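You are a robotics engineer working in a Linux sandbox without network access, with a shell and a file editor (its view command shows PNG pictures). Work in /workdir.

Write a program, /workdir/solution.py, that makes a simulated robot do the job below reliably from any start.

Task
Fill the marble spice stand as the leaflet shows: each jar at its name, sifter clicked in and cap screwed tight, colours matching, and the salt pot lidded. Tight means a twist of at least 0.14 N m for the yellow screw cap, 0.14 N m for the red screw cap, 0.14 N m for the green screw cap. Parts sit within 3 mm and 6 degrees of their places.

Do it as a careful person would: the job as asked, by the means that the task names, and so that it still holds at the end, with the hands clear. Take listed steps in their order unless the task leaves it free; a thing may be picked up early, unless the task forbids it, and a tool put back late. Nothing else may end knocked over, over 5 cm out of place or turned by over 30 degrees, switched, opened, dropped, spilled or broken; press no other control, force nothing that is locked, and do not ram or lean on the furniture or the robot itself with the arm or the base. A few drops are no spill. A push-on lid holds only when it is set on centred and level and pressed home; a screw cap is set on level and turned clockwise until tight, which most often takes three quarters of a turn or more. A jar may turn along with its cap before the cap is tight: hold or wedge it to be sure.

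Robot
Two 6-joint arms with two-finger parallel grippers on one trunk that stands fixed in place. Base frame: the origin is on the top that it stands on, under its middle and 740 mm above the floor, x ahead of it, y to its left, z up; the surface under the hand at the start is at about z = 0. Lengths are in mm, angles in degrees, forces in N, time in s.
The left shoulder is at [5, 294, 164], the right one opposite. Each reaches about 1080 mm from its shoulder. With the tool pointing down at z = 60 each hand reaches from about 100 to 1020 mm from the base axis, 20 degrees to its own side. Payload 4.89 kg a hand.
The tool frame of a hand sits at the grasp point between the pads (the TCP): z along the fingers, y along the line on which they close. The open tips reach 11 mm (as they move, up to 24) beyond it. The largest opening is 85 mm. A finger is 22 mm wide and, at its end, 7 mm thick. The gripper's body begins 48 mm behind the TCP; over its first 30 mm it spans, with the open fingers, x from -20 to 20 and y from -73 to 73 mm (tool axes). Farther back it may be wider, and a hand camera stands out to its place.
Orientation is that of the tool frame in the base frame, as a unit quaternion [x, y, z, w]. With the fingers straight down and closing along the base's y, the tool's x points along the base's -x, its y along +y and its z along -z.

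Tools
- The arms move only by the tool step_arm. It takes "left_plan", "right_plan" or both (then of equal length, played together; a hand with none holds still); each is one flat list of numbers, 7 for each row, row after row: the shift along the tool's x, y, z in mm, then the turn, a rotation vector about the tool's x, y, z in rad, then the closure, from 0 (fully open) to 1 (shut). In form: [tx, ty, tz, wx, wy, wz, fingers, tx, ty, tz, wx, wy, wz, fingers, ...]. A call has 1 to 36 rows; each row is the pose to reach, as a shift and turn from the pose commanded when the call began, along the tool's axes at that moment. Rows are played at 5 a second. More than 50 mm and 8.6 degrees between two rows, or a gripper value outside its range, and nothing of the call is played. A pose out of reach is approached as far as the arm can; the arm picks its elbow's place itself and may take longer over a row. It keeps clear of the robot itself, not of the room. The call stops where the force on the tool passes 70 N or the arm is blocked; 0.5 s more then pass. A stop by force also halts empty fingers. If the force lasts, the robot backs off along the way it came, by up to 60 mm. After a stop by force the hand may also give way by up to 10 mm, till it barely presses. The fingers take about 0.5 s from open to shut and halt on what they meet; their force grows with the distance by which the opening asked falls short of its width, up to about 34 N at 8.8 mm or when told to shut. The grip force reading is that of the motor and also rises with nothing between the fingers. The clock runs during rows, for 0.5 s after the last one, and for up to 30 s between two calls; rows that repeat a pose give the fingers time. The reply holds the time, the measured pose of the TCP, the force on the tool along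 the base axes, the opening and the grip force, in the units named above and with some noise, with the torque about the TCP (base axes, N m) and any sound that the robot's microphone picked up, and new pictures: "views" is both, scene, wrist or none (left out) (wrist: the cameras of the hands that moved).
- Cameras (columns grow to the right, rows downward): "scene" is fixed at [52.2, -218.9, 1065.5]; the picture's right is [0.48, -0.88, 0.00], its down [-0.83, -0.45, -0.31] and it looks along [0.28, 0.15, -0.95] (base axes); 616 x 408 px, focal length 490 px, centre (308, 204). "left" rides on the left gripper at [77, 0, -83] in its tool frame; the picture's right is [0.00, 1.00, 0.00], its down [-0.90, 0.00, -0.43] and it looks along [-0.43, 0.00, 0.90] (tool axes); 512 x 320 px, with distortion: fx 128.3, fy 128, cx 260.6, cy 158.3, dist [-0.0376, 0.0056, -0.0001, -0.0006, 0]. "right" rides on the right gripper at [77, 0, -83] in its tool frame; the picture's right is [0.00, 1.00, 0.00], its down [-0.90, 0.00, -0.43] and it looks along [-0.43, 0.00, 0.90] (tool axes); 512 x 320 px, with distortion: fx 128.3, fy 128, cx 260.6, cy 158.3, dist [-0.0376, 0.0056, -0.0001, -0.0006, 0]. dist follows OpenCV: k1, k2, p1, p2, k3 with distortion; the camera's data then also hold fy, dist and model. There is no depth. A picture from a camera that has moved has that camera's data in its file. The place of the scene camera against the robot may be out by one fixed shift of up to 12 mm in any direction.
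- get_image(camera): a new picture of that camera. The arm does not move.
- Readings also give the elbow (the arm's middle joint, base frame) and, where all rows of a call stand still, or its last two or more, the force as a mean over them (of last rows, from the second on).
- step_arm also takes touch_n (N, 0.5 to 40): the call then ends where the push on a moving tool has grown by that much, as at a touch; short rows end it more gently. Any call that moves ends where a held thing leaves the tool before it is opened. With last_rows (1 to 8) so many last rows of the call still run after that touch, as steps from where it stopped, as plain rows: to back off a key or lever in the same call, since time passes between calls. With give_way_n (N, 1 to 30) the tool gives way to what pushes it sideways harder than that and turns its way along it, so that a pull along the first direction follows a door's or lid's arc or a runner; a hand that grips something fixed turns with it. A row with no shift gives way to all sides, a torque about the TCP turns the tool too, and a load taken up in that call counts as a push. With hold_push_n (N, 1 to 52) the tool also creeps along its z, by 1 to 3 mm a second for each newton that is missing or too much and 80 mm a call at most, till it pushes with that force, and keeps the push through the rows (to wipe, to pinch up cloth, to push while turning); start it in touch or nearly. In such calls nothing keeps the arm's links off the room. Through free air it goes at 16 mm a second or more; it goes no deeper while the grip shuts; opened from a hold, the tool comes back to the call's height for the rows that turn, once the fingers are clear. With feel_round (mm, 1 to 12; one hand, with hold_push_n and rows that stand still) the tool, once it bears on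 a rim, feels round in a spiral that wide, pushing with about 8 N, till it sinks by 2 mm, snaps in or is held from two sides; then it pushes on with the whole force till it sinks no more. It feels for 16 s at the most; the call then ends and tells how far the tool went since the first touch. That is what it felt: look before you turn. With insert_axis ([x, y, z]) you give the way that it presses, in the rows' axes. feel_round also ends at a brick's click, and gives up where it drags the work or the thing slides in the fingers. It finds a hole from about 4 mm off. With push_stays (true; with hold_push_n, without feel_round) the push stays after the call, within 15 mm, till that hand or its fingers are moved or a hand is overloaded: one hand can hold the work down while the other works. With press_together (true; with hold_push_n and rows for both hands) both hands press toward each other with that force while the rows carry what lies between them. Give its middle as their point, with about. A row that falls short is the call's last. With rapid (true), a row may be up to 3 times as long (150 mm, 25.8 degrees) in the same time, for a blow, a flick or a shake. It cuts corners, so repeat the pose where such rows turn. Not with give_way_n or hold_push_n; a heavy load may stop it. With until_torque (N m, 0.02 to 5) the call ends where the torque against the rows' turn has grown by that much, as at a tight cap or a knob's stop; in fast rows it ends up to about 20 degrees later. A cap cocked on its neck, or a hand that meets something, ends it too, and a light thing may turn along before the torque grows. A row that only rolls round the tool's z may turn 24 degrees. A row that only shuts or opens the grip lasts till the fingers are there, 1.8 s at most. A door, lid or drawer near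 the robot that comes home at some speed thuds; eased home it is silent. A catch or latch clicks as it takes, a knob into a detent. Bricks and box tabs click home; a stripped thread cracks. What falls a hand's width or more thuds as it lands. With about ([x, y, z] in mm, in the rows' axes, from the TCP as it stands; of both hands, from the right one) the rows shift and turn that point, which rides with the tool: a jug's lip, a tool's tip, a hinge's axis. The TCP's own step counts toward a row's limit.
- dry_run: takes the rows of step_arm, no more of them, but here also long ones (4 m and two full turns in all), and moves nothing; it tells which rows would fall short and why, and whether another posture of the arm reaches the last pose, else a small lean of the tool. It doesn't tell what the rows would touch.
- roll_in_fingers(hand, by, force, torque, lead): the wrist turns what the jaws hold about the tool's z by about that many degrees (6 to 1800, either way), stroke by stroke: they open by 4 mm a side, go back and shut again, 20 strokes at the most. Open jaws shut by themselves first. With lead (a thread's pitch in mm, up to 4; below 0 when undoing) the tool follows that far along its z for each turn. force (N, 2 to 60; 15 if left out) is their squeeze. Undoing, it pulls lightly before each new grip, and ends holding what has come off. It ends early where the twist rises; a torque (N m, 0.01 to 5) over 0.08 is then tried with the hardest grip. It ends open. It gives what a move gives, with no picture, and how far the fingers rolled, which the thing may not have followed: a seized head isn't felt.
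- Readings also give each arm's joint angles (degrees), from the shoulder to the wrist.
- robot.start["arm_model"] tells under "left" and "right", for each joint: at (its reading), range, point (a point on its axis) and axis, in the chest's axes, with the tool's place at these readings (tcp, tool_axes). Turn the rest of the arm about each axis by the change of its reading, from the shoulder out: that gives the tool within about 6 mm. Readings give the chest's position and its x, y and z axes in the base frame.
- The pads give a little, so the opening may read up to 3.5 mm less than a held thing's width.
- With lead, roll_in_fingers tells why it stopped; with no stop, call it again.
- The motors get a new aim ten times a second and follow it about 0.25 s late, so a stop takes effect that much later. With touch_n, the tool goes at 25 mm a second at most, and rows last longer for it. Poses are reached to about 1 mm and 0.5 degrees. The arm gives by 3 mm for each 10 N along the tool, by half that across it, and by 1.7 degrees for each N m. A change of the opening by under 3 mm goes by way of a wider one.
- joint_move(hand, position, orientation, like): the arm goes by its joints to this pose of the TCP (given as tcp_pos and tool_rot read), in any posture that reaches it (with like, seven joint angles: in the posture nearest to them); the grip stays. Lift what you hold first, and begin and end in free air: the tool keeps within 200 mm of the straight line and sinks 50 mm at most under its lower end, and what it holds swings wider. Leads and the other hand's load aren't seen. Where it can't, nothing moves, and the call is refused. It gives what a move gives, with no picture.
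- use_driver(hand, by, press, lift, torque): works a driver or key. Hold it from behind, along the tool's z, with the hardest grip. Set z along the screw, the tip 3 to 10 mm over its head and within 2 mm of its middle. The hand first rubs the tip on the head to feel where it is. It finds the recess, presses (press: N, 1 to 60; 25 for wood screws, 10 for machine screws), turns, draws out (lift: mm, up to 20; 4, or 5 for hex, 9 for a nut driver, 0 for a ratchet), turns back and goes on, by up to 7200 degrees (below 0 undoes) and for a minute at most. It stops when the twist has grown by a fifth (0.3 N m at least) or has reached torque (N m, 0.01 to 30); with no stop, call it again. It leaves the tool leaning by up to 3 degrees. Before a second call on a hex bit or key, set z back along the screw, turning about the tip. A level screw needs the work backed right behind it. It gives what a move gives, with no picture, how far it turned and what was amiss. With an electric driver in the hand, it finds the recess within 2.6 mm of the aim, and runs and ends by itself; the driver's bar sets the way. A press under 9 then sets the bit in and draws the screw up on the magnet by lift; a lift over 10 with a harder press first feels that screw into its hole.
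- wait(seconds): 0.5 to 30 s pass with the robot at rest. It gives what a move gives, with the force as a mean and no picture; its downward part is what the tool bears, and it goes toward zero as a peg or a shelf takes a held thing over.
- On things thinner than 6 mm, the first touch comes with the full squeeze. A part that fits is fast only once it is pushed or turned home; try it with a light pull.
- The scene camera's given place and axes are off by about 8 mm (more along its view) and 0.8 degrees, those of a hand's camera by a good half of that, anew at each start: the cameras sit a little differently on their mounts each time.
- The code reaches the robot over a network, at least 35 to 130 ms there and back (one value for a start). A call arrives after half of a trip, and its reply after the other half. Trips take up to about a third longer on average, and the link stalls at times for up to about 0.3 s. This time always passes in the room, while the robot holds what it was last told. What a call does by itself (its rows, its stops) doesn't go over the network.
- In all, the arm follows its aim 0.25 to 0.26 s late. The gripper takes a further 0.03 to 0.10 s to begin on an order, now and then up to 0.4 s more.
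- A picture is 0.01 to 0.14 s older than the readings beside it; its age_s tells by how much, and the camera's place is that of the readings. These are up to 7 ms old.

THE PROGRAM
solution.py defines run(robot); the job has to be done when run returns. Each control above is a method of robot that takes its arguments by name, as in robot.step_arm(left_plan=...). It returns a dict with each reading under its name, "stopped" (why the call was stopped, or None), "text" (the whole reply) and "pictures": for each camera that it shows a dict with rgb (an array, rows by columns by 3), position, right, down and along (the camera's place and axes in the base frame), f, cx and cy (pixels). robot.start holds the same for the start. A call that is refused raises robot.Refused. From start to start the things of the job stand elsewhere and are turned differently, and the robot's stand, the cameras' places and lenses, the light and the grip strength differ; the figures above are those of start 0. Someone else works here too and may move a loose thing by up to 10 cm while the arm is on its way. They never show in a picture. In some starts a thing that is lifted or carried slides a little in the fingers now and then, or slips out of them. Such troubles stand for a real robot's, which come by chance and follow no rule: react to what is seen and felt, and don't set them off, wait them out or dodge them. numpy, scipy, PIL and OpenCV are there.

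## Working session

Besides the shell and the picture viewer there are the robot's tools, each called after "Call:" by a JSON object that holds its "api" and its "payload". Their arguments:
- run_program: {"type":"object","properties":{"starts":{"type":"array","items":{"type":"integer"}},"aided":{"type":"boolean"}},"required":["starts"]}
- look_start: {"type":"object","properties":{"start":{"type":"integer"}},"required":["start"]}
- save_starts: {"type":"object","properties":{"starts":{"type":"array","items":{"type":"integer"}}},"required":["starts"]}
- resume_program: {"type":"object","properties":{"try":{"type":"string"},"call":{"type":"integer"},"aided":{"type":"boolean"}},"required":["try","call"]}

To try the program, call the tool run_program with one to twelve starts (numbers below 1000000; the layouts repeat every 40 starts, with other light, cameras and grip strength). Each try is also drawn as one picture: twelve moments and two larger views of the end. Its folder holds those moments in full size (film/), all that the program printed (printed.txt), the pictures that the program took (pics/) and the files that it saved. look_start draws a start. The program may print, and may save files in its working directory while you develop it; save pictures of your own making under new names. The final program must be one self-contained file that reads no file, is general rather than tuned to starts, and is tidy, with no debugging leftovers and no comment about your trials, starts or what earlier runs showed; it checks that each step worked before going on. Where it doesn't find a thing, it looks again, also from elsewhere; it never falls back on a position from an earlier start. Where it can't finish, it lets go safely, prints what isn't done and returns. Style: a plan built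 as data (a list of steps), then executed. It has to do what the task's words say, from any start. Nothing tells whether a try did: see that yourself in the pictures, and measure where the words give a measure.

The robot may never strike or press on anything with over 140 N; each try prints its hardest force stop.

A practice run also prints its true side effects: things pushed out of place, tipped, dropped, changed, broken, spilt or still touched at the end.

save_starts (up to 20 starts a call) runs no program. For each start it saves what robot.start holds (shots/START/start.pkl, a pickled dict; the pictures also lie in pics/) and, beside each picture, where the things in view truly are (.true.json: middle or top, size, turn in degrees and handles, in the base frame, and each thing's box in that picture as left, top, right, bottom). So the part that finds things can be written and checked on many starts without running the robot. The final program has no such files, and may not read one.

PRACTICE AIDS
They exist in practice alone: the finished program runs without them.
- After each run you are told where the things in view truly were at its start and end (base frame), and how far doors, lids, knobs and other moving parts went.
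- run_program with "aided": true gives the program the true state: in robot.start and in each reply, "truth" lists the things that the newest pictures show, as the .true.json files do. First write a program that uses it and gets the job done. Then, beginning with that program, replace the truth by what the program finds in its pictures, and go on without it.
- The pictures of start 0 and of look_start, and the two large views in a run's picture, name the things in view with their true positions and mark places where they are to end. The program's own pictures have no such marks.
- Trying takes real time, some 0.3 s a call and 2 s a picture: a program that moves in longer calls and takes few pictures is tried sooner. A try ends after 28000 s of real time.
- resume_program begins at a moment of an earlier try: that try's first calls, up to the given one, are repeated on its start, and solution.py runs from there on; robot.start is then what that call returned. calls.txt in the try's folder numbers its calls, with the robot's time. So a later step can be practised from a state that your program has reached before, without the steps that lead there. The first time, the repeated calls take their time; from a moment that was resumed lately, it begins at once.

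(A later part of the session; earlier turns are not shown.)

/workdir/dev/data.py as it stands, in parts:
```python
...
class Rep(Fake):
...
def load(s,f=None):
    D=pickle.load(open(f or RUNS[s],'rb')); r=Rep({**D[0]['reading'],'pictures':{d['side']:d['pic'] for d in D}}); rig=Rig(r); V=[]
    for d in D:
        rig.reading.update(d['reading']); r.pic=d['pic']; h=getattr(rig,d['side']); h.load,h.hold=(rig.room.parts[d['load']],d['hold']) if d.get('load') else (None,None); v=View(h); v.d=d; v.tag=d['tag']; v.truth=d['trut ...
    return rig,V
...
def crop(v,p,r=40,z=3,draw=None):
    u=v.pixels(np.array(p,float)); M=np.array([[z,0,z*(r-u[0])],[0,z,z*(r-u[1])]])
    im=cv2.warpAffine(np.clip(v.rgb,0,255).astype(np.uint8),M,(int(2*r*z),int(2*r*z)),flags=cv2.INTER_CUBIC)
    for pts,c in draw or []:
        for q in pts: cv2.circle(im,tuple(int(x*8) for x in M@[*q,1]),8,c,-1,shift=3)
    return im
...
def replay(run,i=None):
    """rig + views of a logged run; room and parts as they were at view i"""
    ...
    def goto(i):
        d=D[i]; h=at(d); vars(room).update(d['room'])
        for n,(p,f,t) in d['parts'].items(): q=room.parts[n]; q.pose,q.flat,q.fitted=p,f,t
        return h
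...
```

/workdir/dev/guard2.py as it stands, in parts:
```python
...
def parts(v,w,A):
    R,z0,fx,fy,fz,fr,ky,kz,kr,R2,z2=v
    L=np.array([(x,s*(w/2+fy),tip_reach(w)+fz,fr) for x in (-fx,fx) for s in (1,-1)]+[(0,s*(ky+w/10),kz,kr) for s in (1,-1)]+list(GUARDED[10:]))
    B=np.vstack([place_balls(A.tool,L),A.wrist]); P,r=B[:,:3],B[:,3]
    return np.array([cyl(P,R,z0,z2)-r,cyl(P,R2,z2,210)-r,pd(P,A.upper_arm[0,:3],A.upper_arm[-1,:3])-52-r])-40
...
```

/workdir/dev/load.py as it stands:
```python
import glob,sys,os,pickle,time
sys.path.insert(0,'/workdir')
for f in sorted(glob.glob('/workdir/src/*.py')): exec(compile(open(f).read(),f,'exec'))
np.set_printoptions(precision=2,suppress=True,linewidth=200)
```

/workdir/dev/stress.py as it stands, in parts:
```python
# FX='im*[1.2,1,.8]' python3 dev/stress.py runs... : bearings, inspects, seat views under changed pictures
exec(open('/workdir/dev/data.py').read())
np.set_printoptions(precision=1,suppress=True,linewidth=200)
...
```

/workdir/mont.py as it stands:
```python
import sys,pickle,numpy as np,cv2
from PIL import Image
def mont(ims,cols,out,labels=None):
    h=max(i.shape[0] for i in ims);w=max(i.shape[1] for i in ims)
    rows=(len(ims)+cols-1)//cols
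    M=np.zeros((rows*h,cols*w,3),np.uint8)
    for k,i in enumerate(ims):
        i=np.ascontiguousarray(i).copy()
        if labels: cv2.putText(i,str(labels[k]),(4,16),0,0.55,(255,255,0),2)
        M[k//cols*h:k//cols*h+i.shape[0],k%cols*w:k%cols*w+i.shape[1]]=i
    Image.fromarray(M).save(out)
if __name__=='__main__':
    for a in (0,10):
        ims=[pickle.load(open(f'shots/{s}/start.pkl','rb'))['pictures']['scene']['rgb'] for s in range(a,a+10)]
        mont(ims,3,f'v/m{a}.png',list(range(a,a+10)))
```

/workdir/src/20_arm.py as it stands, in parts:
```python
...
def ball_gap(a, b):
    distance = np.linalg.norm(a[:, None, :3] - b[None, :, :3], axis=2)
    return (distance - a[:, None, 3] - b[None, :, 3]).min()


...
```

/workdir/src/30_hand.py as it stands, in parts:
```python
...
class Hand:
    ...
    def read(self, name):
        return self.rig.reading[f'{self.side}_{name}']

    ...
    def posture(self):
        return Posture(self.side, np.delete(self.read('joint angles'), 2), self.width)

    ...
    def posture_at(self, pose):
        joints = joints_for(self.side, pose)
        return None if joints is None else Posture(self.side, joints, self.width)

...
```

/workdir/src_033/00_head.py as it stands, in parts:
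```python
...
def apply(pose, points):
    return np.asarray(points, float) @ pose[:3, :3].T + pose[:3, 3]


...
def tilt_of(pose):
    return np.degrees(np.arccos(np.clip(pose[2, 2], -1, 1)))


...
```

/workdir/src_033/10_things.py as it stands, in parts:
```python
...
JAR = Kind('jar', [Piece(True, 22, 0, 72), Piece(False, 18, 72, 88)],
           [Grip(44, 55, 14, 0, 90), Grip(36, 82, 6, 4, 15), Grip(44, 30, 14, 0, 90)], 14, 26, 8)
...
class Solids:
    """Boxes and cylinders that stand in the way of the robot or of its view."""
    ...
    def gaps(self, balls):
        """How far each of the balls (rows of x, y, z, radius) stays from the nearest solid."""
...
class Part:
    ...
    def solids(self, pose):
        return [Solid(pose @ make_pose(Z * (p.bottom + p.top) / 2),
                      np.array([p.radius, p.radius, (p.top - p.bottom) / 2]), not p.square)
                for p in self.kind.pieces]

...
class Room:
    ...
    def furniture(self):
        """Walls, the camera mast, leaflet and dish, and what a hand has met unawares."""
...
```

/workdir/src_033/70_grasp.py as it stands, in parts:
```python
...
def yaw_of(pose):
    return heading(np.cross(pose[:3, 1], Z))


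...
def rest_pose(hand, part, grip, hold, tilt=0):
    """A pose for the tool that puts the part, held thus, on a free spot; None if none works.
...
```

```bash
cd /workdir && python3 - <<'EOF'
import re,glob
for f in sorted(glob.glob('runs/0[123][234567]_*/log.txt')):
    if '/013' in f or '033_start64' in f: continue
    part=None; out=[]
    for l in open(f):
        m=re.search(r'=========== (.*)',l)
        if m: part=m.group(1)
        m=re.search(r'check_hold (v\d+) err \[(.*?)\] tilt (\S+)',l)
        if m and '(old)' not in l:
            e=[float(x) for x in m.group(2).split()]
            if max(map(abs,e))>2.3: out.append(f'{part} {m.group(1)} {e} {m.group(3)}')
    if out: print(f.split('/')[1],' | '.join(out[:5]))
EOF
grep -A3 "take .* grip 36 .* lean \(9\|1\)[0-9]* tooltilt" runs/0*/log.txt | grep "lean [0-9][0-9][0-9]\|lean 9\|done w\|TROUBLE" | cut -c1-120 | grep -v 034_start341 | head -30; grep LEANT runs/034_start335/log.txt | cut -c1-250
cat > /tmp/w.py <<'EOF'
exec(open('dev/data.py').read())
rig,V=replay('034_start322')
mont([crop(v,apply(v.tool,Z*15),r=60,z=2.2) for v in [V[i] for i in (93,94,95,102,103,108,109)]]+[cv2.resize(np.clip(V[94].rgb,0,255).astype(np.uint8),(264,264))],4,'v/a.png')
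EOF
python3 /tmp/w.py
```

```text
017_start15 yellow cap v78 [0.5, 0.5, -2.6] 14.3/8 | yellow cap v84 [-0.3, -0.0, -2.7] 0.3/1 | red cap v96 [-0.8, 0.6, -2.8] 0.2/0 | red cap v97 [-0.1, -0.9, -2.6] 0.4/0
017_start21 salt pot lid v134 [0.2, -0.5, -2.8] 0.0/0
017_start22 paprika jar v28 [0.8, -0.4, 3.2] 0.7/1 | parsley jar v34 [0.5, -1.2, 4.6] 0.0/7
023_start17 parsley jar v24 [-0.6, -0.2, 3.6] 0.0/0 | turmeric jar v31 [-0.1, -0.5, 2.7] 0.1/0 | turmeric jar v32 [0.6, 0.0, 3.3] 0.4/0 | paprika jar v39 [-0.1, -0.4, 3.0] 0.7/0
023_start29 green cap v100 [-0.0, -0.9, -6.1] 0.6/0
034_start322 turmeric jar v36 [0.3, 0.3, 2.6] 0.3/1 | yellow cap v94 [-0.5, -0.8, -6.5] 0.3/1 | yellow cap v95 [-0.4, -0.9, -12.0] 0.2/1 | yellow cap v96 [0.1, -0.5, -12.6] 0.6/1 | yellow cap v97 [-0.0, -0.8, -12.3] 0.1/1
034_start355 parsley jar v30 [0.1, 0.2, 3.0] 0.1/0
runs/016_start12/log.txt- 332.9 #173   take v47 done w 35.0
runs/016_start14/log.txt- 355.9 #186   take v47 done w 35.5
runs/016_start2/log.txt- 382.6 #203   take v52 done w 35.1
runs/016_start3/log.txt- 254.0 #134   take v37 done w 35.9
runs/016_start5/log.txt- 454.0 #261   take v62 done w 35.5
runs/016_start6/log.txt- 351.3 #196   take v47 done w 35.6
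runs/016_start6/log.txt- 516.2 #305   take v67 done w 35.6
runs/016_start8/log.txt- 443.1 #253   take v57 done w 36.0
runs/016_start9/log.txt- 347.4 #180   take v45 done w 35.1
runs/017_start1/log.txt- 380.9 #217   take v56 done w 35.7
runs/017_start11/log.txt- 259.9 #147   take v40 done w 36.0
runs/017_start13/log.txt- 438.8 #249   take v66 done w 35.4
runs/017_start15/log.txt- 276.5 #159   take v45 done w 35.6
runs/017_start21/log.txt- 467.9 #239   take v65 done w 35.4
runs/017_start22/log.txt- 488.0 #273   take v100 done w 34.9
runs/017_start22/log.txt- 566.6 #323     TROUBLE in take : the red sifter is not where it was l [119.3 167.1 251.9] F [0
runs/017_start3/log.txt- 240.5 #131   take v40 done w 35.4
runs/017_start35/log.txt- 471.0 #257   take v66 done w 35.3
runs/017_start35/log.txt- 545.9 #307   take v77 done w 36.0
runs/017_start38/log.txt- 415.1 #241   take v61 done w 36.0
runs/017_start38/log.txt- 492.9 #293   take v72 done w 35.9
runs/018_start119/log.txt- 304.3 #152 take v48 done w 35.1
runs/018_start126/log.txt- 330.2 #162 take v47 done w 35.3
runs/018_start85/log.txt- 265.3 #128 take v44 done w 36.0
runs/018_start85/log.txt- 449.7 #243 take v69 done w 35.7
runs/023_start17/log.txt- 367.8 #212   take v55 done w 35.7
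runs/023_start17/log.txt- 451.6 #268   take v66 done w 36.4
runs/023_start19/log.txt- 396.2 #213   take v60 done w 35.5
runs/023_start23/log.txt- 409.5 #216   take v60 done w 35.6
runs/023_start25/log.txt- 474.1 #247   take v64 done w 35.8
 314.5 #168     > l touch_n=3 | touch LEANT the left forearm leant on something, up to 7 N [ 369.3 -254.6   35.4] F [-0.9  0.3  1.2] w 36.3 {'the left forearm leant on something, up to 7 N': ''}
```

View /workdir/v/a.png

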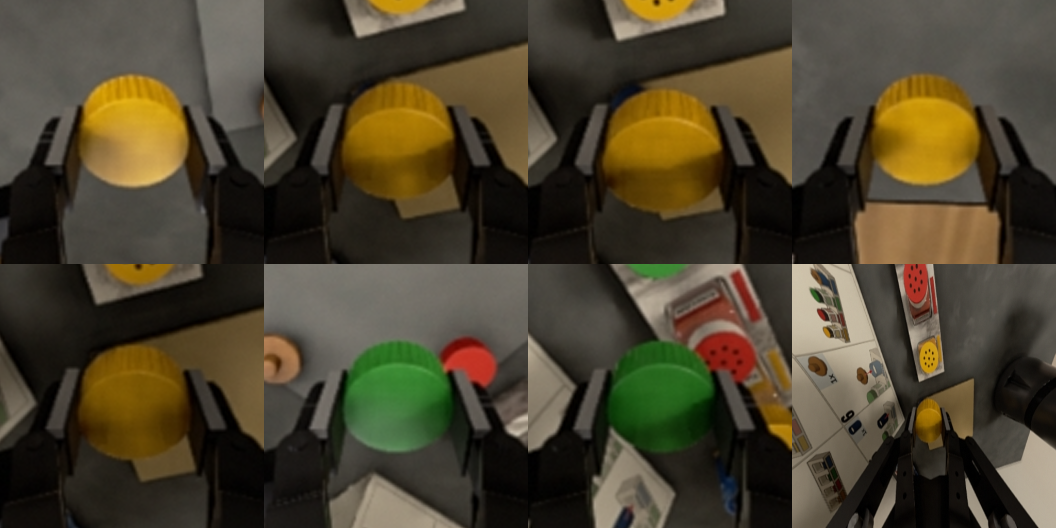

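```bash
cd /workdir && grep -B8 -A3 LEANT runs/034_start335/log.txt | cut -c1-170; cat > /tmp/w.py <<'EOF'
exec(open('dev/data.py').read())
np.set_printoptions(precision=1,suppress=True,linewidth=200)
import re
rig,V=replay('034_start335'); room=rig.room
i=max(k for k,v in enumerate(V) if v.d['call']<=168); h=rig.goto(i); print(i,V[i].tag,h.load.name,V[i+1].side,V[i+1].d['reading']['left_joint angles'],V[i+1].d['reading']['left_tcp_pos'],V[i+1].d['reading']['right_tcp_pos'])
P=rest_pose(h,h.load,h.grip,h.hold); print(P[:3,3],180-tilt_of(P),yaw_of(P))
p=h.posture_at(P); print(p.joints)
for n,s in [(f'furn{k}',[x]) for k,x in enumerate(room.furniture())]+[(q.name,q.solids(q.pose)) for q in room.parts.values()]:
    g=Solids(s).gaps(p.forearm)
    if g.min()<60: print(n,g.min().round(1),g.argmin(),p.forearm[g.argmin()])
rig.goto(i+1); print('other',ball_gap(p.forearm,rig.right.posture.links), 'low',(p.forearm[:,2]-p.forearm[:,3]).min())
print({q.name:q.middle for q in room.parts.values() if q.kind is JAR})
# 341: arms meeting
rig,V=replay('034_start341'); i=max(k for k,v in enumerate(V) if v.d['call']<=287); print([(V[k].d['call'],V[k].side,V[k].d['reading']['left_joint angles'],V[k].d['reading']['right_joint angles'],V[k].d['reading']['right_tcp_pos']) for k in (i,)])
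EOF
python3 /tmp/w.py; grep -n "^287\|^286\| 287\b" runs/034_start341/calls.txt | head -3 | cut -c1-300
```

```text
 270.6 #148   track_part v45 paprika jar agreed 1.00 moved [-0.4  1.3  0. ] err [-0.   0.4 -0. ] tilt 0.0/0 dyaw 0.2
 270.6 #148 attempt =========== red sifter
 277.5 #154   inspect v48 True [ 170.  -363.8    9.9] flat False err [-1.   0.2 -0.1] tilt 25.1/25
 277.5 #154   take left grip 36 open 60 lean 40 tooltilt 24 yaw -155
 294.8 #159     track_part v49 red sifter agreed 0.92 moved [-1.5 -1.3 -1.2] err [-2.5 -1.1 -1.4] tilt 25.1/25
 300.0 #163   take v49 done w 36.3
 301.8 #164   set_down 
 301.8 #165     check_hold v50 err [-0.3 -0.6 -0.1] tilt 25.1/24 gripz 26.6
 314.5 #168     > l touch_n=3 | touch LEANT the left forearm leant on something, up to 7 N [ 369.3 -254.6   35.4] F [-0.9  0.3  1.2] w 36.3 {'the left forearm leant on so
 315.8 #169     release v50 [ 370.4 -254.6   35.3]
 330.6 #177   inspect v53 True [ 378.  -259.6   13. ] flat True err [0.  0.4 0. ] tilt 0.0/0
 330.6 #177   take right grip 36 open 60 lean 0 tooltilt 0 yaw 30
50 attempt/set_on/set_down red sifter right [10.6, 1.9, 0.0, 94.6, 96.8, 90.1, -14.5] [531.8, 195.6, 302.9] [401.3, -137.3, 133.3]
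[ 371.2 -254.9   34.6] 39.92425516067081 -30.15454740782154
[ 61.1  43.1  99.8 178.5 109.3  24.6]
parsley jar 24.5 15 [308.7 -44.6 161.9  39. ]
other 20.391314942110128 low 122.86853859648875
{'turmeric jar': array([162.9,  43.7,  58. ]), 'paprika jar': array([233. ,  20.4,  58. ]), 'parsley jar': array([303.3,  -5.6,  58. ])}
[(286, 'right', [54.2, 13.4, 0.0, 104.4, 117.6, 90.0, -79.9], [-83.8, -31.4, 0.0, 144.0, 112.6, 89.9, -50.0], [219.8, -644.9, 134.1])]
286:286 549.4 s get_image
287:287 550.4 s step_arm
```

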